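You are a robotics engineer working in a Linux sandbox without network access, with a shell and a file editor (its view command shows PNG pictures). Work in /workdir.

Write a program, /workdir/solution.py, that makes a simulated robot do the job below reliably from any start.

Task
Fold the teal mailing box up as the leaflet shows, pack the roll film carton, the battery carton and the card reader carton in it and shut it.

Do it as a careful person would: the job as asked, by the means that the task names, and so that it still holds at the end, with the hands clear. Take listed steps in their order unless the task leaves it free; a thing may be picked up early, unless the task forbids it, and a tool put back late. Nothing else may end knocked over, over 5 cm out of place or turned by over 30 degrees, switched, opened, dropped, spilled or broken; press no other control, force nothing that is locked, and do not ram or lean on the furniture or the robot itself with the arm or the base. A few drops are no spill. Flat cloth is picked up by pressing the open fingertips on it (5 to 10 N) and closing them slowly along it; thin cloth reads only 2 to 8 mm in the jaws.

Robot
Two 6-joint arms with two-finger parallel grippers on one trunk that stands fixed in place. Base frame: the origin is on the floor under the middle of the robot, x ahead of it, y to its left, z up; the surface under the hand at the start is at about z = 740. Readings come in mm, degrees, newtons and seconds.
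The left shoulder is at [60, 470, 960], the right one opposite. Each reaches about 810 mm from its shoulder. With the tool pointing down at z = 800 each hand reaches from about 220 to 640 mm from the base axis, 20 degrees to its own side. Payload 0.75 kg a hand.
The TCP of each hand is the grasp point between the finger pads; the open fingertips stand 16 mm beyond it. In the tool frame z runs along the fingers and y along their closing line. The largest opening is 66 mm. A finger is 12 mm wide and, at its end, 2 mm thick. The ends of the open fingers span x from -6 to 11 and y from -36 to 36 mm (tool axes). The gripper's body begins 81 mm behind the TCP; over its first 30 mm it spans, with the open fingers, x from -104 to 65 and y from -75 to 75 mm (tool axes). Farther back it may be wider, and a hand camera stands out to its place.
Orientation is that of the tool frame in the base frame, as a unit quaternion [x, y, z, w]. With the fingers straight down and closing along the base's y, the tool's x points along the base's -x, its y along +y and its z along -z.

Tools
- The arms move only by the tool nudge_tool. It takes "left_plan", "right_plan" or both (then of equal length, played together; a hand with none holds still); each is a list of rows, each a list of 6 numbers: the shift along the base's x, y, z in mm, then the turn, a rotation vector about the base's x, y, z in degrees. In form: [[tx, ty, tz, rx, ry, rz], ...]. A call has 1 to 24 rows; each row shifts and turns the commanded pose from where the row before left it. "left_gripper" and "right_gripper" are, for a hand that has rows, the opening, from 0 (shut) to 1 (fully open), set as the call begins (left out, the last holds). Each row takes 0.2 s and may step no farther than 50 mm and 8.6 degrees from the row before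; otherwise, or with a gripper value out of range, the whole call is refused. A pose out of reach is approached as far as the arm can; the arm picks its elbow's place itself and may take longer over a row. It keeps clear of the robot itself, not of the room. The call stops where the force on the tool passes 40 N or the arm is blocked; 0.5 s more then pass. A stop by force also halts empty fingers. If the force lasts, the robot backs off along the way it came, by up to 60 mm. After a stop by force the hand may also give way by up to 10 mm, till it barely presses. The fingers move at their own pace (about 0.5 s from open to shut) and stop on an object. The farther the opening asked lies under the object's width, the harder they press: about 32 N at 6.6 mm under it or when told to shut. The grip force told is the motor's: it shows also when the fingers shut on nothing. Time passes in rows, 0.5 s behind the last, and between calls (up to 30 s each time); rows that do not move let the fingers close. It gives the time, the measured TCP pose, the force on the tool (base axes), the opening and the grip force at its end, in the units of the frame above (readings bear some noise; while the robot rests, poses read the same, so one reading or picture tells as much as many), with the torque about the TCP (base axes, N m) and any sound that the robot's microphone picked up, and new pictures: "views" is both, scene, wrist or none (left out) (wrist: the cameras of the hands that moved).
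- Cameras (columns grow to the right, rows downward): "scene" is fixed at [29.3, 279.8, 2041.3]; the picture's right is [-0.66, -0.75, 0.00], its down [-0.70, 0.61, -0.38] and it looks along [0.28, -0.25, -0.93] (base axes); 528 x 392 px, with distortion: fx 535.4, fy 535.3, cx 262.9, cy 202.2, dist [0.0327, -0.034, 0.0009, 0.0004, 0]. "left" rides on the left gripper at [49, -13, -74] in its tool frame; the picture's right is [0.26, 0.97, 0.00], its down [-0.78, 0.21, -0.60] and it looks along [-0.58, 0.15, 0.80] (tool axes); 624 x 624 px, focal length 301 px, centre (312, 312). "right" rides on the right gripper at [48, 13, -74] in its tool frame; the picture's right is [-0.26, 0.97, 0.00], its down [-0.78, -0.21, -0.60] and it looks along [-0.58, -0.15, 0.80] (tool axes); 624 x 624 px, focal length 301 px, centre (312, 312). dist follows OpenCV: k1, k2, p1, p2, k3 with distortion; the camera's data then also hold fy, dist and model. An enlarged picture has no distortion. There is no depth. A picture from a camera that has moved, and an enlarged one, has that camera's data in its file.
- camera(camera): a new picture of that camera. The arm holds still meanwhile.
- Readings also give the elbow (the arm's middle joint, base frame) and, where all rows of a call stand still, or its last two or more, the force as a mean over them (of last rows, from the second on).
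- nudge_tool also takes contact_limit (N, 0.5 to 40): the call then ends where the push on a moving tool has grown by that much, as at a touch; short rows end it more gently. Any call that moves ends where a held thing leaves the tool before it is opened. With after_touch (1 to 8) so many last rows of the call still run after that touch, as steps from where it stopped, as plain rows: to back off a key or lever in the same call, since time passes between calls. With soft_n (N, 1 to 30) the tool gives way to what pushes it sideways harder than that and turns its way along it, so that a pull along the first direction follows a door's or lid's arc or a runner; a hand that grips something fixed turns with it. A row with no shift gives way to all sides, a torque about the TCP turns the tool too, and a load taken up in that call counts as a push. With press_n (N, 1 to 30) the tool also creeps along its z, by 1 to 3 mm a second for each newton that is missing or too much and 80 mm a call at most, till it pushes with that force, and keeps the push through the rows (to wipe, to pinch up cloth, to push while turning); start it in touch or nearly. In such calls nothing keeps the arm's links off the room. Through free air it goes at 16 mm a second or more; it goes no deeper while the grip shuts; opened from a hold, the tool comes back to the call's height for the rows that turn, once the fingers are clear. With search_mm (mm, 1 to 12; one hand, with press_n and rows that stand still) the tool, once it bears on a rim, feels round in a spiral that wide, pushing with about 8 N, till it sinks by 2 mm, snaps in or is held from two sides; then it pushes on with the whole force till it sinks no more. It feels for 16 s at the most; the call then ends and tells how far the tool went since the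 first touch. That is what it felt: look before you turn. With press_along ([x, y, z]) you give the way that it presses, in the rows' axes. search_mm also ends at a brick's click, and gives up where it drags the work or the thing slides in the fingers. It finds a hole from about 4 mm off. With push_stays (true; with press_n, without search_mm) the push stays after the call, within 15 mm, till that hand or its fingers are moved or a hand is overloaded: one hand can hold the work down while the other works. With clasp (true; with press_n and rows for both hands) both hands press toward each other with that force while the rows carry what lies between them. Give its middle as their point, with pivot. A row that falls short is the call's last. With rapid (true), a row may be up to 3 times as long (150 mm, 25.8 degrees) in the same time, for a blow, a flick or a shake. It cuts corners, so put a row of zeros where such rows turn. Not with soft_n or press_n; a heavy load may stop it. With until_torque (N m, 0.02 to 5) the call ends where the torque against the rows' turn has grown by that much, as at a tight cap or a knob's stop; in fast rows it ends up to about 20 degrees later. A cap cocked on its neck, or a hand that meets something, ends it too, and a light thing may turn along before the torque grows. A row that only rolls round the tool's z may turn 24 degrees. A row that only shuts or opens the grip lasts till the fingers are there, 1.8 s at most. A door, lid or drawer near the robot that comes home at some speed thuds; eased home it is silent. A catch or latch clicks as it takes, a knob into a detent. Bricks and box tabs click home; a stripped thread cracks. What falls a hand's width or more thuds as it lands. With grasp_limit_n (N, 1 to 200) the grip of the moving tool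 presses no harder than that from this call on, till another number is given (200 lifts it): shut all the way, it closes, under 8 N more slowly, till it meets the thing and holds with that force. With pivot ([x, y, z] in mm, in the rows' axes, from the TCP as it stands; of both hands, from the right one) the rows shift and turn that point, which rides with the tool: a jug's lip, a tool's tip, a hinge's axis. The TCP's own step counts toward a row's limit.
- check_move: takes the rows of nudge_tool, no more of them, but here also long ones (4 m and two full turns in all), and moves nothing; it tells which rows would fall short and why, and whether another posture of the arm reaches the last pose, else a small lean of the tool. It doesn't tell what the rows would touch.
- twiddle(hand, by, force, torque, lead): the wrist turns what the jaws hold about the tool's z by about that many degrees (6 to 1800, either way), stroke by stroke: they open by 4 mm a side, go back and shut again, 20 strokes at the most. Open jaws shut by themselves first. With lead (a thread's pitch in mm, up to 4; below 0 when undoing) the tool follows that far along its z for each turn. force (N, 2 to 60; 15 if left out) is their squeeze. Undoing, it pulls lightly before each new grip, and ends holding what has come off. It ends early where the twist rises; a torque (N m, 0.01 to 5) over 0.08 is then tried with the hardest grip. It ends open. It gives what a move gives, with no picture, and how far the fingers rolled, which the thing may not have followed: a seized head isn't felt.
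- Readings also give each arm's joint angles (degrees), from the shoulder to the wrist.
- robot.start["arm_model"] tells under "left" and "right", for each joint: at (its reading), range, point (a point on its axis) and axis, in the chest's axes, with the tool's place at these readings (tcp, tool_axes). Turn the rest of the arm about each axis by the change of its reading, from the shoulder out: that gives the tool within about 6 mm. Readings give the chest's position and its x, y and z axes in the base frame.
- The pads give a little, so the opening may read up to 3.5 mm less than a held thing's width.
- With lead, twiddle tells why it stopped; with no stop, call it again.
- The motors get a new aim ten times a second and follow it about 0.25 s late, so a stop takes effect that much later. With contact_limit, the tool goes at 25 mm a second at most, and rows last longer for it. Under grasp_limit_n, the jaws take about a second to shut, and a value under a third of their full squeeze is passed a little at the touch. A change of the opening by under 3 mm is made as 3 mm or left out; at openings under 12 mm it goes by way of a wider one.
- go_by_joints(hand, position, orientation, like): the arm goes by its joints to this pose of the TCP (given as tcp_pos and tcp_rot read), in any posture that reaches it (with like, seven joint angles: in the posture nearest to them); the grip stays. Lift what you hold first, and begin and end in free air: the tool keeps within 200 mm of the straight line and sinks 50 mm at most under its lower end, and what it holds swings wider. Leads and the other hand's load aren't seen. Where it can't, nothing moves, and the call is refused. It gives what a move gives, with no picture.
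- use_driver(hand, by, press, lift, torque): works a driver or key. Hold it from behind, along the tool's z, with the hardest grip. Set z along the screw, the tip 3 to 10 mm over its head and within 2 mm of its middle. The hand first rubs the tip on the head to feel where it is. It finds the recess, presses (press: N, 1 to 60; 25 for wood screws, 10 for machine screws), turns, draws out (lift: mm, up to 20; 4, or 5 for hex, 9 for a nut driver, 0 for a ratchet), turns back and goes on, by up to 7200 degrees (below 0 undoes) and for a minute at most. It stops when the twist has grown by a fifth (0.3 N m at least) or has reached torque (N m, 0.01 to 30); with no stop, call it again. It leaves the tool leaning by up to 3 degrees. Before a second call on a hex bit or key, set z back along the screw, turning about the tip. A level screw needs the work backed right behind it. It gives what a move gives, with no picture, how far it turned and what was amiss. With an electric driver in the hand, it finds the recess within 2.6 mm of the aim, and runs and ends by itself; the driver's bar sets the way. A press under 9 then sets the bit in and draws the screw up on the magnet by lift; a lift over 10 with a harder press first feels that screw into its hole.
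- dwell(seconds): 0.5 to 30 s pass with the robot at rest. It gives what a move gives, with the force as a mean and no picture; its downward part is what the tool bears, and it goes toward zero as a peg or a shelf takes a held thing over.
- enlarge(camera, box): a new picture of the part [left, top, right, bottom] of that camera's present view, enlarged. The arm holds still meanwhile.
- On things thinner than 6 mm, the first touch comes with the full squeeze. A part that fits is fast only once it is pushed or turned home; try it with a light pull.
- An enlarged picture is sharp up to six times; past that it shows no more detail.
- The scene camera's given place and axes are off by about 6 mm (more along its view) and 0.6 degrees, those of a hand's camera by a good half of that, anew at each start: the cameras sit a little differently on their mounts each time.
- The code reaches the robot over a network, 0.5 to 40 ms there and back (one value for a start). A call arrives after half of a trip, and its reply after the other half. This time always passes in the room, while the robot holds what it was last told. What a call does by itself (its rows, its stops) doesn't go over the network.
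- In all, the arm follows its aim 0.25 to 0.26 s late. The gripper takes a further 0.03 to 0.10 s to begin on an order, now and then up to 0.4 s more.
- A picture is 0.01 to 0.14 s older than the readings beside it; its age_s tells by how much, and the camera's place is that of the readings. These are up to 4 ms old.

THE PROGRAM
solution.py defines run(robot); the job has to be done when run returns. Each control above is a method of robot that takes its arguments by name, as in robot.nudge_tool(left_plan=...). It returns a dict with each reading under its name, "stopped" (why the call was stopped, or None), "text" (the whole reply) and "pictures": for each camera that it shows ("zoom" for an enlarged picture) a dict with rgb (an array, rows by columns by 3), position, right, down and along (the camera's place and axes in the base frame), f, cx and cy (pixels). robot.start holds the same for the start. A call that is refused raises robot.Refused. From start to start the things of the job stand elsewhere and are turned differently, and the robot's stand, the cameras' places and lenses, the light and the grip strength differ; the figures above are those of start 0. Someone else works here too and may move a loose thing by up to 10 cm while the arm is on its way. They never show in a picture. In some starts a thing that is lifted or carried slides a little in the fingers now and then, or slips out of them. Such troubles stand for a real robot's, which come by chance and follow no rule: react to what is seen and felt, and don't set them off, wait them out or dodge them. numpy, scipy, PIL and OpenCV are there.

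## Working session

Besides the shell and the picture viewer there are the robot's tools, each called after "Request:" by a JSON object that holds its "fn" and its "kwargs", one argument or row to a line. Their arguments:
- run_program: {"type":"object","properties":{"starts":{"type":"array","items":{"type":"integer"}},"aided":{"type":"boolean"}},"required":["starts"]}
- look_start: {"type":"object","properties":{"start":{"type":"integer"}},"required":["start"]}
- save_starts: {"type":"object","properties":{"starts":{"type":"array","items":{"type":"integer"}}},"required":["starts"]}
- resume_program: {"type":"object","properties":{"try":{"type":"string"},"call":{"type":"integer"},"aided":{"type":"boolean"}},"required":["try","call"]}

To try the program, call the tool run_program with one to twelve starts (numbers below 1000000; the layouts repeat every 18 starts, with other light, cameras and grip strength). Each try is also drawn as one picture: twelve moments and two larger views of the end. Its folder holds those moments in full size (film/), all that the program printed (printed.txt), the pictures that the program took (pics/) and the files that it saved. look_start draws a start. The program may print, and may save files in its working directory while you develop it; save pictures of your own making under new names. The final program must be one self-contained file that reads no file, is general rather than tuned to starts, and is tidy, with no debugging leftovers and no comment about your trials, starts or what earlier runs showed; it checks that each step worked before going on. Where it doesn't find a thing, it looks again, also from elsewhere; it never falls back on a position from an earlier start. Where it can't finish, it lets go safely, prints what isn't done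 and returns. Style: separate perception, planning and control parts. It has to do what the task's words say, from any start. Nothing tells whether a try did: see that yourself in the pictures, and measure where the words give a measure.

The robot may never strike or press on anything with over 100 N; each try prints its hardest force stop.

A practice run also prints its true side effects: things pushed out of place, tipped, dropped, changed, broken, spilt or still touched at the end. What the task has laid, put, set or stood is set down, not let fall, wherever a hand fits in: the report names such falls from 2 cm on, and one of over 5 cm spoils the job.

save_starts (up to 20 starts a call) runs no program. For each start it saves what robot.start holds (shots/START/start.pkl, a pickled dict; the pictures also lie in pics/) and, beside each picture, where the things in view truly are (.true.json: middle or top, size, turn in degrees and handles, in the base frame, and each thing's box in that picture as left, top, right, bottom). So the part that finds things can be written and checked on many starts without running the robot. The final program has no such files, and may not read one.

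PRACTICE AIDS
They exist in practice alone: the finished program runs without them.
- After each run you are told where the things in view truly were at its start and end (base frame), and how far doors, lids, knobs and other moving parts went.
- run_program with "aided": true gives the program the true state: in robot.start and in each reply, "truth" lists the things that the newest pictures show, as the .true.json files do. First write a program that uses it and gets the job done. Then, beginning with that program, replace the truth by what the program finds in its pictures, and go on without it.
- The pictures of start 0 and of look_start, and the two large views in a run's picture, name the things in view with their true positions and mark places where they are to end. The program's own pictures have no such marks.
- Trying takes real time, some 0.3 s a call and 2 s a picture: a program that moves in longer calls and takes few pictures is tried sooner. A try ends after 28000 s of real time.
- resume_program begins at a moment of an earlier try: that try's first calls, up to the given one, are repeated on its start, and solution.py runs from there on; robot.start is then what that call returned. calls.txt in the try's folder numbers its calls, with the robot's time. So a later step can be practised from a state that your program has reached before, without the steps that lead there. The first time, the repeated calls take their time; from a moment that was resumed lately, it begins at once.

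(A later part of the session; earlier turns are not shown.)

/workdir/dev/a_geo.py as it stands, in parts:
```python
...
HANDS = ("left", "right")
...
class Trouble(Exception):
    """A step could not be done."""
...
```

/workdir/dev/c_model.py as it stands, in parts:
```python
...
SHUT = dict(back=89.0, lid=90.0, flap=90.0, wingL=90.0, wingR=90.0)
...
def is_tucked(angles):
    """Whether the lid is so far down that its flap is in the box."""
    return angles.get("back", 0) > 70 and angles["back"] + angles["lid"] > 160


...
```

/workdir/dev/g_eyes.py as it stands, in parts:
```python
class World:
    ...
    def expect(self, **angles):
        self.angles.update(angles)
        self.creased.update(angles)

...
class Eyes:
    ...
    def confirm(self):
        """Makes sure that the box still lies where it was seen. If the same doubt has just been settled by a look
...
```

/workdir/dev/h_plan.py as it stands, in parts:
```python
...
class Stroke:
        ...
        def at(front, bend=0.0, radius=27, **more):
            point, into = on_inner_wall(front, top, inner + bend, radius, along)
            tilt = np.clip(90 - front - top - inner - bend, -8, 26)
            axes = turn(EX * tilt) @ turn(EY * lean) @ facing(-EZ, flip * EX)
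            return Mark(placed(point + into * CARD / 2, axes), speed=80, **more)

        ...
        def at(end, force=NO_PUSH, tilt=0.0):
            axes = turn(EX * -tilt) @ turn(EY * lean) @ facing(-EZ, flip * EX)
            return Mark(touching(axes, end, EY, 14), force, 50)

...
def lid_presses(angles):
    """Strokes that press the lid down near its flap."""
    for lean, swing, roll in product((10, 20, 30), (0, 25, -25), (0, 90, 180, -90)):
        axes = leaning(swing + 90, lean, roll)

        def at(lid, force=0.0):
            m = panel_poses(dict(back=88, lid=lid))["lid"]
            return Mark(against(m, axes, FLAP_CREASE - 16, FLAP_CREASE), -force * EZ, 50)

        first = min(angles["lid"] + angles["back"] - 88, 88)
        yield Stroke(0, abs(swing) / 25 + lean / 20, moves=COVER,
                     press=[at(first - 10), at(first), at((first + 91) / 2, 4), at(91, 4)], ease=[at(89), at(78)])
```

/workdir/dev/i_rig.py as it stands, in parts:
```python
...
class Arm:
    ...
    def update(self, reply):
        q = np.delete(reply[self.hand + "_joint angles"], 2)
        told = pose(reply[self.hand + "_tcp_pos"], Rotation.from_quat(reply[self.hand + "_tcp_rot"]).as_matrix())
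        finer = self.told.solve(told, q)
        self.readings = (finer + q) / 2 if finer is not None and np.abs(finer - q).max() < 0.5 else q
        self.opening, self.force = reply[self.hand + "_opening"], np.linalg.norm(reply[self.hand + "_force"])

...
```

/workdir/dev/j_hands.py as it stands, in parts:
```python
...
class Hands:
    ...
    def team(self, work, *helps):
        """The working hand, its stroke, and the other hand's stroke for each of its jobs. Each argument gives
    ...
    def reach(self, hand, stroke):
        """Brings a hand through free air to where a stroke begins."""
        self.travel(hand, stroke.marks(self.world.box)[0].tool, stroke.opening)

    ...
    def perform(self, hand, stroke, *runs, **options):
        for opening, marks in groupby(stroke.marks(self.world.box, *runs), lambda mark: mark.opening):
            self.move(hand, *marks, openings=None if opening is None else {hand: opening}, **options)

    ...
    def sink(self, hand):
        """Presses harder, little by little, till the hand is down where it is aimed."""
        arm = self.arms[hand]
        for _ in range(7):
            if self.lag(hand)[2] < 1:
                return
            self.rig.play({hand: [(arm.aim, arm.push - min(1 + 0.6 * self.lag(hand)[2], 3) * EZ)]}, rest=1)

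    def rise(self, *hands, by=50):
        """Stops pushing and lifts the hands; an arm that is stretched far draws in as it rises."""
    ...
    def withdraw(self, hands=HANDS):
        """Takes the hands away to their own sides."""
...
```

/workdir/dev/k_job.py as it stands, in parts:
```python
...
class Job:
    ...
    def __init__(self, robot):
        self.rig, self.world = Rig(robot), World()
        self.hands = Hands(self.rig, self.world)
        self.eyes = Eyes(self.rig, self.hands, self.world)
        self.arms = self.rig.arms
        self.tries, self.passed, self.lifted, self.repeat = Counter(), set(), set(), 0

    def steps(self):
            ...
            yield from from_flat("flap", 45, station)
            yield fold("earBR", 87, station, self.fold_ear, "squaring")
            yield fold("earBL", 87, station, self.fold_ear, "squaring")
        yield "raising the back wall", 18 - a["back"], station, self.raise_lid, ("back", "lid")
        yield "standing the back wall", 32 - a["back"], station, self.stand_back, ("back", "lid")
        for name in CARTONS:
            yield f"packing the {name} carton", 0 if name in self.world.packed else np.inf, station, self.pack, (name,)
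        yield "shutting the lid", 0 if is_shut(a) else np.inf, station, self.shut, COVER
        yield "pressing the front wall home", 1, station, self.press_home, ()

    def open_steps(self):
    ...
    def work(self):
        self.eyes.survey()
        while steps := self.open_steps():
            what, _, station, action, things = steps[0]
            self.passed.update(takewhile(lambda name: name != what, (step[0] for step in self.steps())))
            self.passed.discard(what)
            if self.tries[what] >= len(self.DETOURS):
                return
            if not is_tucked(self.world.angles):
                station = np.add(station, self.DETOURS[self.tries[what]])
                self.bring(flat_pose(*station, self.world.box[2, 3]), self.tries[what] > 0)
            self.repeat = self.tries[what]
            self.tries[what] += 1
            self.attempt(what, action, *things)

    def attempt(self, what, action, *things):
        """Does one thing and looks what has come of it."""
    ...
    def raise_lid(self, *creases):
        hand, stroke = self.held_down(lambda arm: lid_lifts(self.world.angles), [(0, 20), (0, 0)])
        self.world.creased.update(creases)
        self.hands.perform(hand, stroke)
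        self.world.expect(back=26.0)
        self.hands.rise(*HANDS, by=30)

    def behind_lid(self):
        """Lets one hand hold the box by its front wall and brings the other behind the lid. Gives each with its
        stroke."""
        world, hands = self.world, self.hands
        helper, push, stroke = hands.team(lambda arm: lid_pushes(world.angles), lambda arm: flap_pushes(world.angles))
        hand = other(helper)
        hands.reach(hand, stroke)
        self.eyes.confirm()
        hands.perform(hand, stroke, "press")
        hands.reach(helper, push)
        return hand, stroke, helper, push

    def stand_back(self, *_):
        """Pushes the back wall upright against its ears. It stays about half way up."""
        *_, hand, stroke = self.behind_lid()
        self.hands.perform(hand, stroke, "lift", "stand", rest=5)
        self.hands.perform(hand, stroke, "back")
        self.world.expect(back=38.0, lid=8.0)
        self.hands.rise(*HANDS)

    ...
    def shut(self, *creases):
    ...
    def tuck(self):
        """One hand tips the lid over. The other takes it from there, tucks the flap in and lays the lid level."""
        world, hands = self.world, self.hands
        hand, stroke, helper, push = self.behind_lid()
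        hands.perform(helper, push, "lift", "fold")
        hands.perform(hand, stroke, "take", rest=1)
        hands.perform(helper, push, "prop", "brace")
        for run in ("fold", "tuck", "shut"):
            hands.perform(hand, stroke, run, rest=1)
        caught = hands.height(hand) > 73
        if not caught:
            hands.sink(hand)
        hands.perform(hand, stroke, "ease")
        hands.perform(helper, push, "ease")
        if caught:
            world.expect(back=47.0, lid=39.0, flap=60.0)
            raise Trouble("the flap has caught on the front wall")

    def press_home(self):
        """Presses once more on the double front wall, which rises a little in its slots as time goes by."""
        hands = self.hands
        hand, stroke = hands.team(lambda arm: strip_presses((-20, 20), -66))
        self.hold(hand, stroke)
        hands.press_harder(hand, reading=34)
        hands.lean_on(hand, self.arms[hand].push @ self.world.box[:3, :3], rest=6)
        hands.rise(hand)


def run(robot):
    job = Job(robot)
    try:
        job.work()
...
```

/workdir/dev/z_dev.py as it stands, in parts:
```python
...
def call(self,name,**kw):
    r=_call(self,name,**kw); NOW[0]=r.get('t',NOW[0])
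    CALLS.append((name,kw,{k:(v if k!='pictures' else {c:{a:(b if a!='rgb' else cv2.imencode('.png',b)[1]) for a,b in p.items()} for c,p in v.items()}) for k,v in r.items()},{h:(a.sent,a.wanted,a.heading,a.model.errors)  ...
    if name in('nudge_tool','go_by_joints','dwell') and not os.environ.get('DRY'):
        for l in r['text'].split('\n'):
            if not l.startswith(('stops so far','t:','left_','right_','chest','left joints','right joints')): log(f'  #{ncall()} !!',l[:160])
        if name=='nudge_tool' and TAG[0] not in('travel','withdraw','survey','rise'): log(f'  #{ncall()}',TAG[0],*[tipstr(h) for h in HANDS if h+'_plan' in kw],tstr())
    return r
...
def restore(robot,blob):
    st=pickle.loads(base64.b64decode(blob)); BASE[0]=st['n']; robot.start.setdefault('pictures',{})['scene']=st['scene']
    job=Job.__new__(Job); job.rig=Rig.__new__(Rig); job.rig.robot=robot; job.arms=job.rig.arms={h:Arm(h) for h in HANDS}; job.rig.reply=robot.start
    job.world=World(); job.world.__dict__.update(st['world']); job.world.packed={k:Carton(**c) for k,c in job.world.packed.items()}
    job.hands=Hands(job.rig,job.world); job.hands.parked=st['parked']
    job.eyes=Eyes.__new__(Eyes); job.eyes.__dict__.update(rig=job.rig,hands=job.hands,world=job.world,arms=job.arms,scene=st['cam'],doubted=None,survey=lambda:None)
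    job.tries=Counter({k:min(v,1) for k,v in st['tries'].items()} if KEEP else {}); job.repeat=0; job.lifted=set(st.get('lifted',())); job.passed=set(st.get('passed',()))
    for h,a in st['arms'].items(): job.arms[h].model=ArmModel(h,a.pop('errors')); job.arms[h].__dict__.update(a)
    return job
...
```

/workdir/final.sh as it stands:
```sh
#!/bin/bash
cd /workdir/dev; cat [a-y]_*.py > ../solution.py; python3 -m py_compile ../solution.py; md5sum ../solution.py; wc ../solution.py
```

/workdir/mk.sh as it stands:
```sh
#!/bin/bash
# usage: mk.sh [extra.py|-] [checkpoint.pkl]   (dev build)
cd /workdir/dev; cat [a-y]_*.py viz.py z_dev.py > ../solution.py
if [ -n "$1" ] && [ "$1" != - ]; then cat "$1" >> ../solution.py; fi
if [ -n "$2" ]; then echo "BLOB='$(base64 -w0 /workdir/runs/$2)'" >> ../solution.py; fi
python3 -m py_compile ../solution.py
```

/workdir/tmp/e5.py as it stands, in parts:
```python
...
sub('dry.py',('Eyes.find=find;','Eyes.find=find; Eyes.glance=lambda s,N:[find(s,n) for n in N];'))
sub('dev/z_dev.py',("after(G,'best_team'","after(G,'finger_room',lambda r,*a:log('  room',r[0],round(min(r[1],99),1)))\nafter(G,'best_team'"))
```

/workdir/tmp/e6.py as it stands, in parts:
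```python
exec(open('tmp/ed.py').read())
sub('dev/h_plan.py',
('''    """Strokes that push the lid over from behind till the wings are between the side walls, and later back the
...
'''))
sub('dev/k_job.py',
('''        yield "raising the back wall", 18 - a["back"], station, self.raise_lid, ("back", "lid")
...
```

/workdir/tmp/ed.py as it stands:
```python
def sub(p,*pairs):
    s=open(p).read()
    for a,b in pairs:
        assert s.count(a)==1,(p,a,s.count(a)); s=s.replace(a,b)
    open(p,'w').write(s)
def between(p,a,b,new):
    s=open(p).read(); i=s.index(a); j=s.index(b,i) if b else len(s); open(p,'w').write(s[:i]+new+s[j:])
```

```bash
cd /workdir && python3 - <<'E'
exec(open('tmp/ed.py').read())
sub('dev/k_job.py',
('''        yield "pressing the front wall home", 1, station, self.press_home, ()
''','''        yield "pressing the front wall home", 1, station, self.press_front, ()
        yield "pressing the lid home", 1, station, self.press_lid, ()
'''),
('''        world, hands = self.world, self.hands
        world.creased.update(creases)
        if is_tucked(world.angles):
            hand, stroke = hands.team(lambda arm: lid_presses(world.angles))
            hands.reach(hand, stroke)
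            self.eyes.confirm()
            hands.perform(hand, stroke, "press", rest=1)
            hands.sink(hand)
            hands.perform(hand, stroke, "ease")
        else:
            self.tuck()
        world.expect(**SHUT)
        hands.rise(*HANDS, by=40)
        hands.withdraw()
        self.rig.call("dwell", seconds=5)
''','''        self.world.creased.update(creases)
        if is_tucked(self.world.angles):
            self.press_lid()
        else:
            self.tuck()

    def leave_shut(self):
        """Takes the hands away and gives the lid time to show whether it stays shut."""
        self.world.expect(**SHUT)
        self.hands.rise(*HANDS, by=40)
        self.hands.withdraw()
        self.rig.call("dwell", seconds=5)
'''),
('''            raise Trouble("the flap has caught on the front wall")

    def press_home(self):
''','''            raise Trouble("the flap has caught on the front wall")
        self.leave_shut()

    def press_lid(self):
        hands = self.hands
        hand, stroke = hands.team(lambda arm: lid_presses(self.world.angles))
        hands.reach(hand, stroke)
        self.eyes.confirm()
        hands.perform(hand, stroke, "press", rest=1)
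        hands.sink(hand)
        hands.perform(hand, stroke, "ease")
        self.leave_shut()

    def press_front(self):
'''))
sub('dev/h_plan.py',('at((first + 91) / 2, 4), at(91, 4)]','at((first + 92) / 2, 4), at(92, 4)]'))
E
grep -n press_home dev/*.py dry.py; ./mk.sh - 081_start68/ck/611.pkl && echo ok
```

```text
ok
```

Request:
{"fn": "resume_program", "kwargs": {
  "try": "081_start68",
  "call": 611,
  "aided": true
}}

```text
start 68: the program ran to its end; ended at 1401 s after 19 calls; force stops 0; side effects: none; picture: runs/082_start68/film.png
truly, at the start (base frame, mm): teal mailing box middle [398.0, 127.0, 741.0], turned 25.0 degrees; roll film carton middle [542.0, -146.0, 762.0], turned 103.0 degrees; teal mailing box inside top [397.0, 129.0, 743.0], turned 25.0 degrees; battery carton middle [457.0, -157.0, 759.0], turned 94.0 degrees; card reader carton middle [374.0, -175.0, 758.0], turned 102.0 degrees; teal mailing box left side middle [295.0, 79.0, 741.0], turned to -0.0 degrees (shut 90.0, open 0.0); teal mailing box left back ear middle [254.0, 168.0, 741.0], turned to 0.0 degrees (shut 90.0, open 0.0); teal mailing box left front ear middle [336.0, -9.0, 741.0], turned to -0.0 degrees (shut 90.0, open 0.0); teal mailing box back wall middle [356.0, 216.0, 741.0], turned to -0.0 degrees (shut 90.0, open 0.0); teal mailing box left lid wing middle [223.0, 260.0, 741.0], turned to 0.0 degrees (shut 90.0, open 0.0); teal mailing box front wall middle [439.0, 38.0, 741.0], turned to -0.0 degrees (shut 90.0, open 0.0); teal mailing box wall top middle [452.0, 11.0, 741.0], turned to -0.0 degrees (shut 90.0, open 0.0); teal mailing box lid middle [317.0, 301.0, 741.0], turned to -0.0 degrees (shut 90.0, open 0.0); mail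 order work board middle [458.0, -160.0, 744.0], turned 99.0 degrees; teal mailing box inner wall middle [464.0, -16.0, 741.0], turned to -0.0 degrees (shut 90.0, open 0.0); teal mailing box right side middle [500.0, 175.0, 741.0], turned to -0.0 degrees (shut 90.0, open 0.0)
truly, at the end (base frame, mm): teal mailing box middle [341.0, 30.0, 741.0], turned -6.0 degrees; teal mailing box inside top [341.0, 32.0, 743.0], turned -6.0 degrees; battery carton middle [311.0, 19.0, 754.0], turned 84.0 degrees; card reader carton middle [369.0, 10.0, 753.0], turned -96.0 degrees; blue plug middle [550.0, 660.0, 746.0], turned -90.0 degrees; red plug middle [550.0, 700.0, 746.0], turned -90.0 degrees; yellow plug middle [539.0, -351.0, 747.0], turned -90.0 degrees; green plug middle [547.0, -314.0, 746.0], turned -90.0 degrees; white plug middle [550.0, -280.0, 745.0], turned -90.0 degrees; mail order work board middle [458.0, -160.0, 744.0], turned 99.0 degrees
truly, parts that move: teal mailing box left side turns from 90 (shut) to 0 (open) degrees: -0 at the start, -0.1 to 142.4 on the way, 89.5 at the end; teal mailing box left back ear turns from 90 (shut) to 0 (open) degrees: 0 at the start, -14.3 to 172 on the way, 90.1 at the end; teal mailing box left front ear turns from 90 (shut) to 0 (open) degrees: -0 at the start, -14.4 to 143.8 on the way, 89.6 at the end; teal mailing box back wall turns from 90 (shut) to 0 (open) degrees: -0 at the start, -1.5 to 90.5 on the way, 87.4 at the end; teal mailing box left lid wing turns from 90 (shut) to 0 (open) degrees: 0 at the start, 0 to 172 on the way, 91.6 at the end; teal mailing box front wall turns from 90 (shut) to 0 (open) degrees: -0 at the start, -0.2 to 92.4 on the way, 89.5 at the end; teal mailing box wall top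 turns from 90 (shut) to 0 (open) degrees: -0 at the start, -0.1 to 89.3 on the way, 86.7 at the end; teal mailing box lid turns from 90 (shut) to 0 (open) degrees: -0 at the start, -0.1 to 93.2 on the way, 93.2 at the end
The box is folded, packed and shut.
```

```bash
cd /workdir && cut -c1-230 runs/082_start68/log.txt
```

```text
== #611 t=0 real=1665 pressing the front wall home 1
  worth 15.5
  worth 15.5
  #615 press L[-18 -71 58] e[2 -5 -2] F[4 -5 19] o0.0 T 341 30 -6 front=90 inner=100 earFL=90 wingL=92 sideL=89 lid=89 flap=90 earFR=90 wingR=91 sideR=89 top=80
  #616 press_harder L[-18 -70 57] e[2 -4 -3] F[6 -10 25] o0.0 T 341 30 -6 front=90 inner=95 earFL=90 wingL=92 sideL=89 lid=89 flap=89 earFR=90 wingR=91 sideR=89 top=85
  #617 press_harder L[-18 -70 57] e[2 -4 -3] F[8 -12 31] o0.0 T 341 30 -6 front=90 inner=93 earFL=90 wingL=92 sideL=89 lid=89 flap=89 earFR=90 wingR=91 sideR=89 top=88
  #618 lean_on L[-18 -70 57] e[2 -4 -3] F[7 -10 32] o0.0 T 341 30 -6 front=90 inner=93 earFL=90 wingL=92 sideL=89 lid=89 flap=89 earFR=90 wingR=91 sideR=89 top=88
  #622 fit 0.77 as 0.07 box [343.4  26.4] -5.8 front=88 top=94 inner=88 back=97 lid=95 flap=90 sideL=86 wingL=90 earFL=90 earBL=91 sideR=94 wingR=90 earFR=90 earBR=92 | T 341 30 -6 
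== #622 t=1381 real=1688 pressing the lid home 1
  worth 9.2
  worth 15.5
  #624 astray 0.29
  #625 press R[-0 -46 54] e[-0 -2 -3] F[3 4 4] o0.0 T 341 30 -6 front=90 inner=93 earFL=90 wingL=92 sideL=90 lid=93 flap=87 earFR=90 wingR=91 sideR=90 top=87
  #626 ease R[-1 -41 85] e[-1 -2 -2] F[-0 -2 -7] o0.0 T 341 30 -6 front=90 inner=93 earFL=90 wingL=92 sideL=90 lid=93 flap=86 earFR=90 wingR=91 sideR=90 top=87
  #630 fit 0.74 as 0.07 box [343.2  26.1] -5.9 front=88 top=95 inner=88 back=94 lid=93 flap=90 sideL=86 wingL=90 earFL=90 earBL=91 sideR=95 wingR=90 earFR=90 earBR=92 | T 341 30 -6 
PRINT The box is folded, packed and shut.
end real s 1708 t 1401.4 {'pressing the front wall home': 1, 'pressing the lid home': 1}
```

```bash
cd /workdir && python3 - <<'E'
exec(open('tmp/ed.py').read())
sub('dev/k_job.py',
('''        yield "pressing the front wall home", 1, station, self.press_front, ()
        yield "pressing the lid home", 1, station, self.press_lid, ()
''','''        for what, action in (("pressing the front wall home", self.press_front), ("pressing the lid", self.press_lid)):
            yield what, 0 if what in self.carried_out else np.inf, station, action, ()
'''),
('''        self.tries, self.passed, self.lifted, self.repeat = Counter(), set(), set(), 0
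''','''        self.tries, self.repeat = Counter(), 0
        self.carried_out, self.passed, self.lifted = set(), set(), set()
'''),
('''            self.attempt(what, action, *things)

    def attempt''','''            if self.attempt(what, action, *things):
                self.carried_out.add(what)

    def attempt'''))
sub('dev/z_dev.py',("job.repeat=0;","job.repeat=0; job.carried_out=set();"))
E
./mk.sh - && timeout 500 python3 dry.py 10 | cut -c1-700 | sed 's/.*|ear -1/…/'; ./final.sh; awk 'length>120' solution.py | wc -l; python3 -m pyflakes solution.py 2>&1 | head; grep -n -i "truth\|open(\|pickle\|start [0-9]\|run [0-9]" solution.py | head; cp solution.py old/final_v4.py; rm -rf old/dev_v4; cp -r dev old/dev_v4
```

```text
The box is folded, packed and shut.
….1 |wall 10.4 |wall 9.6 |carto |carto |carto |lid 9.6 |home 15.5 15.5 |lid 13.5 15.5
139fae65c52511c19296426399cba1aa  ../solution.py
  2572  15983 130751 ../solution.py
0
python3.13: No module named pyflakes
```

Request:
{"fn": "run_program", "kwargs": {
  "starts": [72,73,74,75,76,77,78,79,80,81,82,83]
}}

```text
start 72: the program ran to its end; ended at 1446 s after 655 calls; force stops 2, the hardest at 40 N; side effects: none; picture: runs/083_start72/film.png
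truly, at the start (base frame, mm): teal mailing box middle [409.0, 68.0, 741.0], turned -37.0 degrees; roll film carton middle [421.0, -374.0, 762.0], turned 12.0 degrees; teal mailing box inside top [410.0, 70.0, 743.0], turned -37.0 degrees; battery carton middle [411.0, -289.0, 759.0], turned 3.0 degrees; card reader carton middle [394.0, -206.0, 758.0], turned 11.0 degrees; mail order work board middle [408.0, -290.0, 744.0], turned 8.0 degrees; teal mailing box left front ear middle [260.0, 57.0, 741.0], turned to -0.0 degrees (shut 90.0, open 0.0); teal mailing box front wall middle [351.0, -11.0, 741.0], turned to -0.0 degrees (shut 90.0, open 0.0); teal mailing box wall top middle [333.0, -35.0, 741.0], turned to -0.0 degrees (shut 90.0, open 0.0); teal mailing box right front ear middle [442.0, -77.0, 741.0], turned to -0.0 degrees (shut 90.0, open 0.0); teal mailing box inner wall middle [315.0, -58.0, 741.0], turned to -0.0 degrees (shut 90.0, open 0.0); teal mailing box left side middle [318.0, 136.0, 741.0], turned to -0.0 degrees (shut 90.0, open 0.0); white plug middle [550.0, -380.0, 745.0], turned -90.0 degrees; green plug middle [547.0, -414.0, 746.0], turned -90.0 degrees; teal mailing box left back ear middle [377.0, 214.0, 741.0], turned to 0.0 degrees (shut 90.0, open 0.0); teal mailing box back wall middle [468.0, 147.0, 741.0], turned to -0.0 degrees (shut 90.0, open 0.0)
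truly, at the end (base frame, mm): teal mailing box middle [338.0, 28.0, 741.0], turned -4.0 degrees; teal mailing box inside top [338.0, 30.0, 743.0], turned -4.0 degrees; blue plug middle [550.0, 560.0, 746.0], turned -90.0 degrees; mail order work board middle [409.0, -290.0, 744.0], turned 8.0 degrees; red plug middle [550.0, 600.0, 746.0], turned -90.0 degrees; yellow plug middle [539.0, -451.0, 747.0], turned -90.0 degrees; green plug middle [547.0, -414.0, 746.0], turned -90.0 degrees; white plug middle [550.0, -380.0, 745.0], turned -90.0 degrees
truly, parts that move: teal mailing box left front ear turns from 90 (shut) to 0 (open) degrees: -0 at the start, -15.6 to 142.7 on the way, 89.6 at the end; teal mailing box front wall turns from 90 (shut) to 0 (open) degrees: -0 at the start, -0.2 to 91.1 on the way, 89.5 at the end; teal mailing box wall top turns from 90 (shut) to 0 (open) degrees: -0 at the start, -0 to 90 on the way, 89.8 at the end; teal mailing box right front ear turns from 90 (shut) to 0 (open) degrees: -0 at the start, -11.9 to 143.4 on the way, 89.6 at the end; teal mailing box inner wall turns from 90 (shut) to 0 (open) degrees: -0 at the start, -0.1 to 120.8 on the way, 90.6 at the end; teal mailing box left side turns from 90 (shut) to 0 (open) degrees: -0 at the start, -0 to 143 on the way, 89.5 at the end; teal mailing box left back ear turns from 90 (shut) to 0 (open) degrees: 0 at the start, -15.5 to 172 on the way, 90.6 at the end; teal mailing box back wall turns from 90 (shut) to 0 (open) degrees: -0 at the start, -1.6 to 90.5 on the way, 90 at the end
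While lifting the right side wall: a move was cut short: stopped in row 16 (left hand): the force on the tool passed its limit at 40 N (the readings are from after the stop); the commanded pose is now the measured one
While lifting the left side wall: the edge has slipped out of the fingers
While lifting the left wing: a move was cut short: stopped in row 7 (left hand): the force on the tool passed its limit at 40 N (the readings are from after the stop); the commanded pose is now the measured one
While lifting the left wing: the edge has slipped out of the fingers
While lifting the lid flap: the edge has slipped out of the fingers
The box is folded, packed and shut.

start 73: the program ran to its end; ended at 1185 s after 538 calls; force stops 0; side effects: none; picture: runs/083_start73/film.png
truly, at the start (base frame, mm): teal mailing box middle [360.0, 111.0, 741.0], turned -12.0 degrees; roll film carton middle [604.0, -172.0, 762.0], turned 100.0 degrees; teal mailing box inside top [361.0, 112.0, 743.0], turned -12.0 degrees; battery carton middle [519.0, -177.0, 759.0], turned 91.0 degrees; card reader carton middle [435.0, -190.0, 758.0], turned 99.0 degrees; teal mailing box left side middle [250.0, 135.0, 741.0], turned to -0.0 degrees (shut 90.0, open 0.0); teal mailing box front wall middle [340.0, 15.0, 741.0], turned to -0.0 degrees (shut 90.0, open 0.0); teal mailing box back wall middle [381.0, 207.0, 741.0], turned to -0.0 degrees (shut 90.0, open 0.0); teal mailing box wall top middle [333.0, -14.0, 741.0], turned to -0.0 degrees (shut 90.0, open 0.0); teal mailing box left front ear middle [229.0, 39.0, 741.0], turned to -0.0 degrees (shut 90.0, open 0.0); teal mailing box left back ear middle [271.0, 230.0, 741.0], turned to 0.0 degrees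 (shut 90.0, open 0.0); teal mailing box right side middle [471.0, 87.0, 741.0], turned to -0.0 degrees (shut 90.0, open 0.0); teal mailing box inner wall middle [327.0, -43.0, 741.0], turned to 0.0 degrees (shut 90.0, open 0.0); teal mailing box right front ear middle [450.0, -8.0, 741.0], turned to -0.0 degrees (shut 90.0, open 0.0); teal mailing box right back ear middle [492.0, 182.0, 741.0], turned to 0.0 degrees (shut 90.0, open 0.0); teal mailing box lid middle [401.0, 298.0, 741.0], turned to 0.0 degrees (shut 90.0, open 0.0)
truly, at the end (base frame, mm): teal mailing box middle [336.0, 33.0, 741.0], turned -6.0 degrees; teal mailing box inside top [337.0, 35.0, 743.0], turned -6.0 degrees; blue plug middle [499.0, 610.0, 746.0], turned -90.0 degrees; red plug middle [499.0, 650.0, 746.0], turned -90.0 degrees; yellow plug middle [489.0, -401.0, 747.0], turned -90.0 degrees; green plug middle [497.0, -364.0, 746.0], turned -90.0 degrees; white plug middle [500.0, -330.0, 745.0], turned -90.0 degrees; blue lead middle [670.0, 610.0, 743.0]; mail order work board middle [519.0, -180.0, 744.0], turned 96.0 degrees
truly, parts that move: teal mailing box left side turns from 90 (shut) to 0 (open) degrees: -0 at the start, -0 to 142.2 on the way, 89.5 at the end; teal mailing box front wall turns from 90 (shut) to 0 (open) degrees: -0 at the start, -0.2 to 90.9 on the way, 89.5 at the end; teal mailing box back wall turns from 90 (shut) to 0 (open) degrees: -0 at the start, -1.4 to 90.5 on the way, 88 at the end; teal mailing box wall top turns from 90 (shut) to 0 (open) degrees: -0 at the start, -0.4 to 91.1 on the way, 90.8 at the end; teal mailing box left front ear turns from 90 (shut) to 0 (open) degrees: -0 at the start, -13.9 to 141.9 on the way, 89.6 at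 the end; teal mailing box left back ear turns from 90 (shut) to 0 (open) degrees: 0 at the start, -13.8 to 172 on the way, 90.1 at the end; teal mailing box right side turns from 90 (shut) to 0 (open) degrees: -0 at the start, -0 to 139.1 on the way, 89.5 at the end; teal mailing box inner wall turns from 90 (shut) to 0 (open) degrees: 0 at the start, 0 to 120.8 on the way, 89.4 at the end
While lifting the right wing: the edge has slipped out of the fingers
The box is folded, packed and shut.

start 74: the program ran to its end; ended at 1302 s after 591 calls; force stops 1, the hardest at 40 N; side effects: none; picture: runs/083_start74/film.png
truly, at the start (base frame, mm): teal mailing box middle [366.0, 97.0, 741.0], turned -34.0 degrees; roll film carton middle [409.0, -200.0, 762.0], turned -96.0 degrees; teal mailing box inside top [367.0, 98.0, 743.0], turned -34.0 degrees; battery carton middle [492.0, -218.0, 759.0], turned -105.0 degrees; card reader carton middle [577.0, -228.0, 758.0], turned -97.0 degrees; teal mailing box front wall middle [311.0, 15.0, 741.0], turned to -0.0 degrees (shut 90.0, open 0.0); teal mailing box left front ear middle [217.0, 79.0, 741.0], turned to -0.0 degrees (shut 90.0, open 0.0); teal mailing box wall top middle [294.0, -9.0, 741.0], turned to -0.0 degrees (shut 90.0, open 0.0); teal mailing box inner wall middle [278.0, -34.0, 741.0], turned to -0.0 degrees (shut 90.0, open 0.0); teal mailing box left side middle [272.0, 160.0, 741.0], turned to -0.0 degrees (shut 90.0, open 0.0); teal mailing box right front ear middle [405.0, -47.0, 741.0], turned to -0.0 degrees (shut 90.0, open 0.0); teal mailing box right side middle [460.0, 34.0, 741.0], turned to -0.0 degrees (shut 90.0, open 0.0); teal mailing box back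 wall middle [421.0, 178.0, 741.0], turned to -0.0 degrees (shut 90.0, open 0.0); teal mailing box left back ear middle [327.0, 241.0, 741.0], turned to 0.0 degrees (shut 90.0, open 0.0); mail order work board middle [493.0, -215.0, 744.0], turned -100.0 degrees; teal mailing box right back ear middle [514.0, 115.0, 741.0], turned to 0.0 degrees (shut 90.0, open 0.0)
truly, at the end (base frame, mm): teal mailing box middle [324.0, 36.0, 741.0], turned 0.0 degrees; teal mailing box inside top [324.0, 37.0, 743.0], turned 0.0 degrees; blue plug middle [499.0, 610.0, 746.0], turned -90.0 degrees; red plug middle [499.0, 650.0, 746.0], turned -90.0 degrees; yellow plug middle [489.0, -401.0, 747.0], turned -90.0 degrees; green plug middle [497.0, -364.0, 746.0], turned -90.0 degrees; white plug middle [500.0, -330.0, 745.0], turned -90.0 degrees; mail order work board middle [494.0, -215.0, 744.0], turned -100.0 degrees
truly, parts that move: teal mailing box front wall turns from 90 (shut) to 0 (open) degrees: -0 at the start, -0.2 to 91.4 on the way, 89.5 at the end; teal mailing box left front ear turns from 90 (shut) to 0 (open) degrees: -0 at the start, -14.1 to 140.8 on the way, 89.6 at the end; teal mailing box wall top turns from 90 (shut) to 0 (open) degrees: -0 at the start, -0.3 to 88.8 on the way, 87.5 at the end; teal mailing box inner wall turns from 90 (shut) to 0 (open) degrees: -0 at the start, -0 to 121.1 on the way, 91.7 at the end; teal mailing box left side turns from 90 (shut) to 0 (open) degrees: -0 at the start, -0 to 142.3 on the way, 89.5 at the end; teal mailing box right front ear turns from 90 (shut) to 0 (open) degrees: -0 at the start, -8.8 to 141.2 on the way, 89.6 at the end; teal mailing box right side turns from 90 (shut) to 0 (open) degrees: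 -0 at the start, -0 to 139.6 on the way, 89.5 at the end; teal mailing box back wall turns from 90 (shut) to 0 (open) degrees: -0 at the start, -1.3 to 90.6 on the way, 87.6 at the end
While lifting the right side wall: a move was cut short: stopped in row 16 (left hand): the force on the tool passed its limit at 40 N (the readings are from after the stop); the commanded pose is now the measured one
While packing the roll film carton: a move was cut short: stopped in row 4 (right hand): the held thing left the tool; the commanded pose is now the measured one
The box is folded, packed and shut.

start 75: the program ran to its end; ended at 1301 s after 584 calls; force stops 2, the hardest at 40 N; side effects: none; picture: runs/083_start75/film.png
truly, at the start (base frame, mm): teal mailing box middle [429.0, -24.0, 741.0], turned 10.0 degrees; roll film carton middle [544.0, -299.0, 762.0], turned 88.0 degrees; teal mailing box inside top [428.0, -22.0, 743.0], turned 10.0 degrees; battery carton middle [459.0, -287.0, 759.0], turned 79.0 degrees; card reader carton middle [374.0, -284.0, 758.0], turned 87.0 degrees; teal mailing box left side middle [317.0, -43.0, 741.0], turned to -0.0 degrees (shut 90.0, open 0.0); teal mailing box left back ear middle [301.0, 53.0, 741.0], turned to 0.0 degrees (shut 90.0, open 0.0); teal mailing box back wall middle [412.0, 73.0, 741.0], turned to -0.0 degrees (shut 90.0, open 0.0); teal mailing box left front ear middle [334.0, -139.0, 741.0], turned to -0.0 degrees (shut 90.0, open 0.0); teal mailing box left lid wing middle [295.0, 150.0, 741.0], turned to 0.0 degrees (shut 90.0, open 0.0); teal mailing box lid middle [396.0, 165.0, 741.0], turned to 0.0 degrees (shut 90.0, open 0.0); teal mailing box front wall middle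 [445.0, -121.0, 741.0], turned to -0.0 degrees (shut 90.0, open 0.0); teal mailing box wall top middle [450.0, -150.0, 741.0], turned to -0.0 degrees (shut 90.0, open 0.0); teal mailing box inner wall middle [456.0, -179.0, 741.0], turned to -0.0 degrees (shut 90.0, open 0.0); teal mailing box right back ear middle [523.0, 91.0, 741.0], turned to 0.0 degrees (shut 90.0, open 0.0); teal mailing box right side middle [540.0, -5.0, 741.0], turned to -0.0 degrees (shut 90.0, open 0.0)
truly, at the end (base frame, mm): teal mailing box middle [334.0, 31.0, 741.0], turned -5.0 degrees; teal mailing box inside top [334.0, 33.0, 743.0], turned -5.0 degrees; yellow plug middle [539.0, -501.0, 747.0], turned -90.0 degrees; green plug middle [547.0, -464.0, 746.0], turned -90.0 degrees; mail order work board middle [460.0, -290.0, 744.0], turned 84.0 degrees; white plug middle [550.0, -430.0, 745.0], turned -90.0 degrees; blue plug middle [550.0, 510.0, 746.0], turned -90.0 degrees
truly, parts that move: teal mailing box left side turns from 90 (shut) to 0 (open) degrees: -0 at the start, -0 to 142.6 on the way, 89.7 at the end; teal mailing box left back ear turns from 90 (shut) to 0 (open) degrees: 0 at the start, -14.9 to 172 on the way, 89.9 at the end; teal mailing box back wall turns from 90 (shut) to 0 (open) degrees: -0 at the start, -1.3 to 90.5 on the way, 87.6 at the end; teal mailing box left front ear turns from 90 (shut) to 0 (open) degrees: -0 at the start, -14.9 to 144.3 on the way, 89.6 at the end; teal mailing box left lid wing turns from 90 (shut) to 0 (open) degrees: 0 at the start, 0 to 172 on the way, 90.7 at the end; teal mailing box lid turns from 90 (shut) to 0 (open) degrees: 0 at the start, -0.2 to 94.6 on the way, 94.6 at the end; teal mailing box front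 wall turns from 90 (shut) to 0 (open) degrees: -0 at the start, -0.2 to 90.9 on the way, 89.5 at the end; teal mailing box wall top turns from 90 (shut) to 0 (open) degrees: -0 at the start, -0.3 to 90 on the way, 87.6 at the end
While lifting the left side wall: a move was cut short: stopped in row 15 (left hand): the force on the tool passed its limit at 40 N (the readings are from after the stop); the commanded pose is now the measured one
While lifting the inner wall: a move was cut short: stopped in row 15 (left hand): the force on the tool passed its limit at 40 N (the readings are from after the stop); the commanded pose is now the measured one
The box is folded, packed and shut.

start 76: the program ran to its end; ended at 1215 s after 551 calls; force stops 0; side effects: none; picture: runs/083_start76/film.png
truly, at the start (base frame, mm): teal mailing box middle [487.0, 131.0, 741.0], turned 26.0 degrees; roll film carton middle [401.0, -154.0, 762.0], turned -78.0 degrees; teal mailing box inside top [487.0, 133.0, 743.0], turned 26.0 degrees; battery carton middle [485.0, -145.0, 759.0], turned -87.0 degrees; card reader carton middle [569.0, -129.0, 758.0], turned -79.0 degrees; teal mailing box left back ear middle [343.0, 168.0, 741.0], turned to 0.0 degrees (shut 90.0, open 0.0); teal mailing box left side middle [386.0, 81.0, 741.0], turned to -0.0 degrees (shut 90.0, open 0.0); teal mailing box back wall middle [444.0, 219.0, 741.0], turned to -0.0 degrees (shut 90.0, open 0.0); teal mailing box left lid wing middle [310.0, 260.0, 741.0], turned to 0.0 degrees (shut 90.0, open 0.0); teal mailing box lid middle [403.0, 303.0, 741.0], turned to 0.0 degrees (shut 90.0, open 0.0); teal mailing box left front ear middle [429.0, -6.0, 741.0],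 turned to -0.0 degrees (shut 90.0, open 0.0); teal mailing box front wall middle [531.0, 43.0, 741.0], turned to -0.0 degrees (shut 90.0, open 0.0); teal mailing box right back ear middle [545.0, 269.0, 741.0], turned to 0.0 degrees (shut 90.0, open 0.0); teal mailing box right side middle [589.0, 181.0, 741.0], turned to -0.0 degrees (shut 90.0, open 0.0); teal mailing box wall top middle [544.0, 16.0, 741.0], turned to -0.0 degrees (shut 90.0, open 0.0); teal mailing box right lid wing middle [493.0, 351.0, 741.0], turned to 0.0 degrees (shut 90.0, open 0.0)
truly, at the end (base frame, mm): teal mailing box middle [332.0, 30.0, 741.0], turned -6.0 degrees; teal mailing box inside top [332.0, 31.0, 743.0], turned -6.0 degrees; yellow plug middle [539.0, -351.0, 747.0], turned -90.0 degrees; green plug middle [547.0, -314.0, 746.0], turned -90.0 degrees; white plug middle [550.0, -280.0, 745.0], turned -90.0 degrees; teal mailing box left back ear middle [282.0, 104.0, 768.0], turned to 89.5 degrees (shut 90.0, open 0.0); teal mailing box back wall middle [340.0, 102.0, 768.0], turned to 87.7 degrees (shut 90.0, open 0.0)
truly, parts that move: teal mailing box left back ear turns from 90 (shut) to 0 (open) degrees: 0 at the start, -14.8 to 172 on the way, 89.5 at the end; teal mailing box left side turns from 90 (shut) to 0 (open) degrees: -0 at the start, -0 to 142.6 on the way, 89.5 at the end; teal mailing box back wall turns from 90 (shut) to 0 (open) degrees: -0 at the start, -1.5 to 90.5 on the way, 87.7 at the end; teal mailing box left lid wing turns from 90 (shut) to 0 (open) degrees: 0 at the start, 0 to 172 on the way, 90.8 at the end; teal mailing box lid turns from 90 (shut) to 0 (open) degrees: 0 at the start, -0.2 to 93.7 on the way, 93.7 at the end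; teal mailing box left front ear turns from 90 (shut) to 0 (open) degrees: -0 at the start, -14.9 to 140.2 on the way, 89.6 at the end; teal mailing box front wall turns from 90 (shut) to 0 (open) degrees: -0 at the start, -0.3 to 91 on the way, 89.5 at the end; teal mailing box right back ear turns from 90 (shut) to 0 (open) degrees: 0 at the start, -6.7 to 172 on the way, 90.1 at the end
While lifting the left side wall: the edge has slipped out of the fingers
The box is folded, packed and shut.

start 77: the program ran to its end; ended at 1071 s after 498 calls; force stops 0; side effects: none; picture: runs/083_start77/film.png
truly, at the start (base frame, mm): teal mailing box middle [352.0, 77.0, 741.0], turned -2.0 degrees; roll film carton middle [536.0, -252.0, 762.0], turned 82.0 degrees; teal mailing box inside top [352.0, 79.0, 743.0], turned -2.0 degrees; battery carton middle [453.0, -230.0, 759.0], turned 73.0 degrees; card reader carton middle [369.0, -217.0, 758.0], turned 81.0 degrees; teal mailing box back wall middle [356.0, 176.0, 741.0], turned to -0.0 degrees (shut 90.0, open 0.0); teal mailing box left side middle [239.0, 82.0, 741.0], turned to -0.0 degrees (shut 90.0, open 0.0); teal mailing box left back ear middle [243.0, 180.0, 741.0], turned to 0.0 degrees (shut 90.0, open 0.0); teal mailing box front wall middle [348.0, -21.0, 741.0], turned to -0.0 degrees (shut 90.0, open 0.0); teal mailing box right side middle [465.0, 73.0, 741.0], turned to -0.0 degrees (shut 90.0, open 0.0); teal mailing box right back ear middle [469.0, 170.0, 741.0], turned to 0.0 degrees (shut 90.0, open 0.0); teal mailing box wall top middle [347.0, -51.0, 741.0], turned to -0.0 degrees (shut 90.0, open 0.0); teal mailing box lid middle [360.0, 269.0, 741.0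], turned to 0.0 degrees (shut 90.0, open 0.0); teal mailing box left front ear middle [235.0, -15.0, 741.0], turned to -0.0 degrees (shut 90.0, open 0.0); teal mailing box right front ear middle [461.0, -25.0, 741.0], turned to -0.0 degrees (shut 90.0, open 0.0); teal mailing box left lid wing middle [258.0, 276.0, 741.0], turned to 0.0 degrees (shut 90.0, open 0.0)
truly, at the end (base frame, mm): teal mailing box middle [348.0, 58.0, 742.0], turned -19.0 degrees; roll film carton middle [536.0, -252.0, 762.0], turned 82.0 degrees; teal mailing box inside top [348.0, 59.0, 743.0], turned -19.0 degrees; battery carton middle [453.0, -230.0, 759.0], turned 73.0 degrees; card reader carton middle [369.0, -217.0, 758.0], turned 81.0 degrees; yellow plug middle [439.0, -451.0, 747.0], turned -90.0 degrees; green plug middle [447.0, -414.0, 746.0], turned -90.0 degrees; blue plug middle [449.0, 560.0, 746.0], turned -90.0 degrees; white plug middle [450.0, -380.0, 745.0], turned -90.0 degrees; red plug middle [449.0, 600.0, 746.0], turned -90.0 degrees; teal mailing box left lid wing middle [315.0, 275.0, 742.0], turned to 0.1 degrees (shut 90.0, open 0.0); teal mailing box lid flap middle [439.0, 322.0, 742.0], turned to 0.5 degrees (shut 90.0, open 0.0); teal mailing box lid middle [410.0, 238.0, 741.0], turned to 0.0 degrees (shut 90.0, open 0.0); mail order work board middle [453.0, -233.0, 744.0], turned 78.0 degrees; teal mailing box right lid wing middle [489.0, 215.0, 761.0], turned to 90.0 degrees (shut 90.0, open 0.0); teal mailing box left back ear middle [317.0, 150.0, 769.0], turned to 72.6 degrees (shut 90.0, open 0.0)
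truly, parts that move: teal mailing box back wall turns from 90 (shut) to 0 (open) degrees: -0 at the start, -1.3 to 0.5 on the way, -0 at the end; teal mailing box left side turns from 90 (shut) to 0 (open) degrees: -0 at the start, -0 to 141.9 on the way, 88.9 at the end; teal mailing box left back ear turns from 90 (shut) to 0 (open) degrees: 0 at the start, -13.1 to 145 on the way, 72.6 at the end; teal mailing box front wall turns from 90 (shut) to 0 (open) degrees: -0 at the start, -0.2 to 90.9 on the way, 89.7 at the end; teal mailing box right side turns from 90 (shut) to 0 (open) degrees: -0 at the start, -0 to 138.4 on the way, 88.9 at the end; teal mailing box right back ear turns from 90 (shut) to 0 (open) degrees: 0 at the start, -6.2 to 145.7 on the way, 72.6 at the end; teal mailing box wall top turns from 90 (shut) to 0 (open) degrees: -0 at the start, -0 to 87.3 on the way, 74.9 at the end; teal mailing box lid turns from 90 (shut) to 0 (open) degrees: 0 at the start, -0.2 to 0.1 on the way, 0 at the end
While lifting the right side wall: the edge has slipped out of the fingers
While lifting the right wing: the edge has slipped out of the fingers
While lifting the left wing: the edge has slipped out of the fingers
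While lifting the left wing: the edge has slipped out of the fingers
While lifting the left wing: the edge has slipped out of the fingers
While lifting the left wing: the edge has slipped out of the fingers
While lifting the left wing: the edge has slipped out of the fingers
While lifting the left wing: the edge has slipped out of the fingers
While lifting the left wing: the edge has slipped out of the fingers
While lifting the left wing: the edge has slipped out of the fingers
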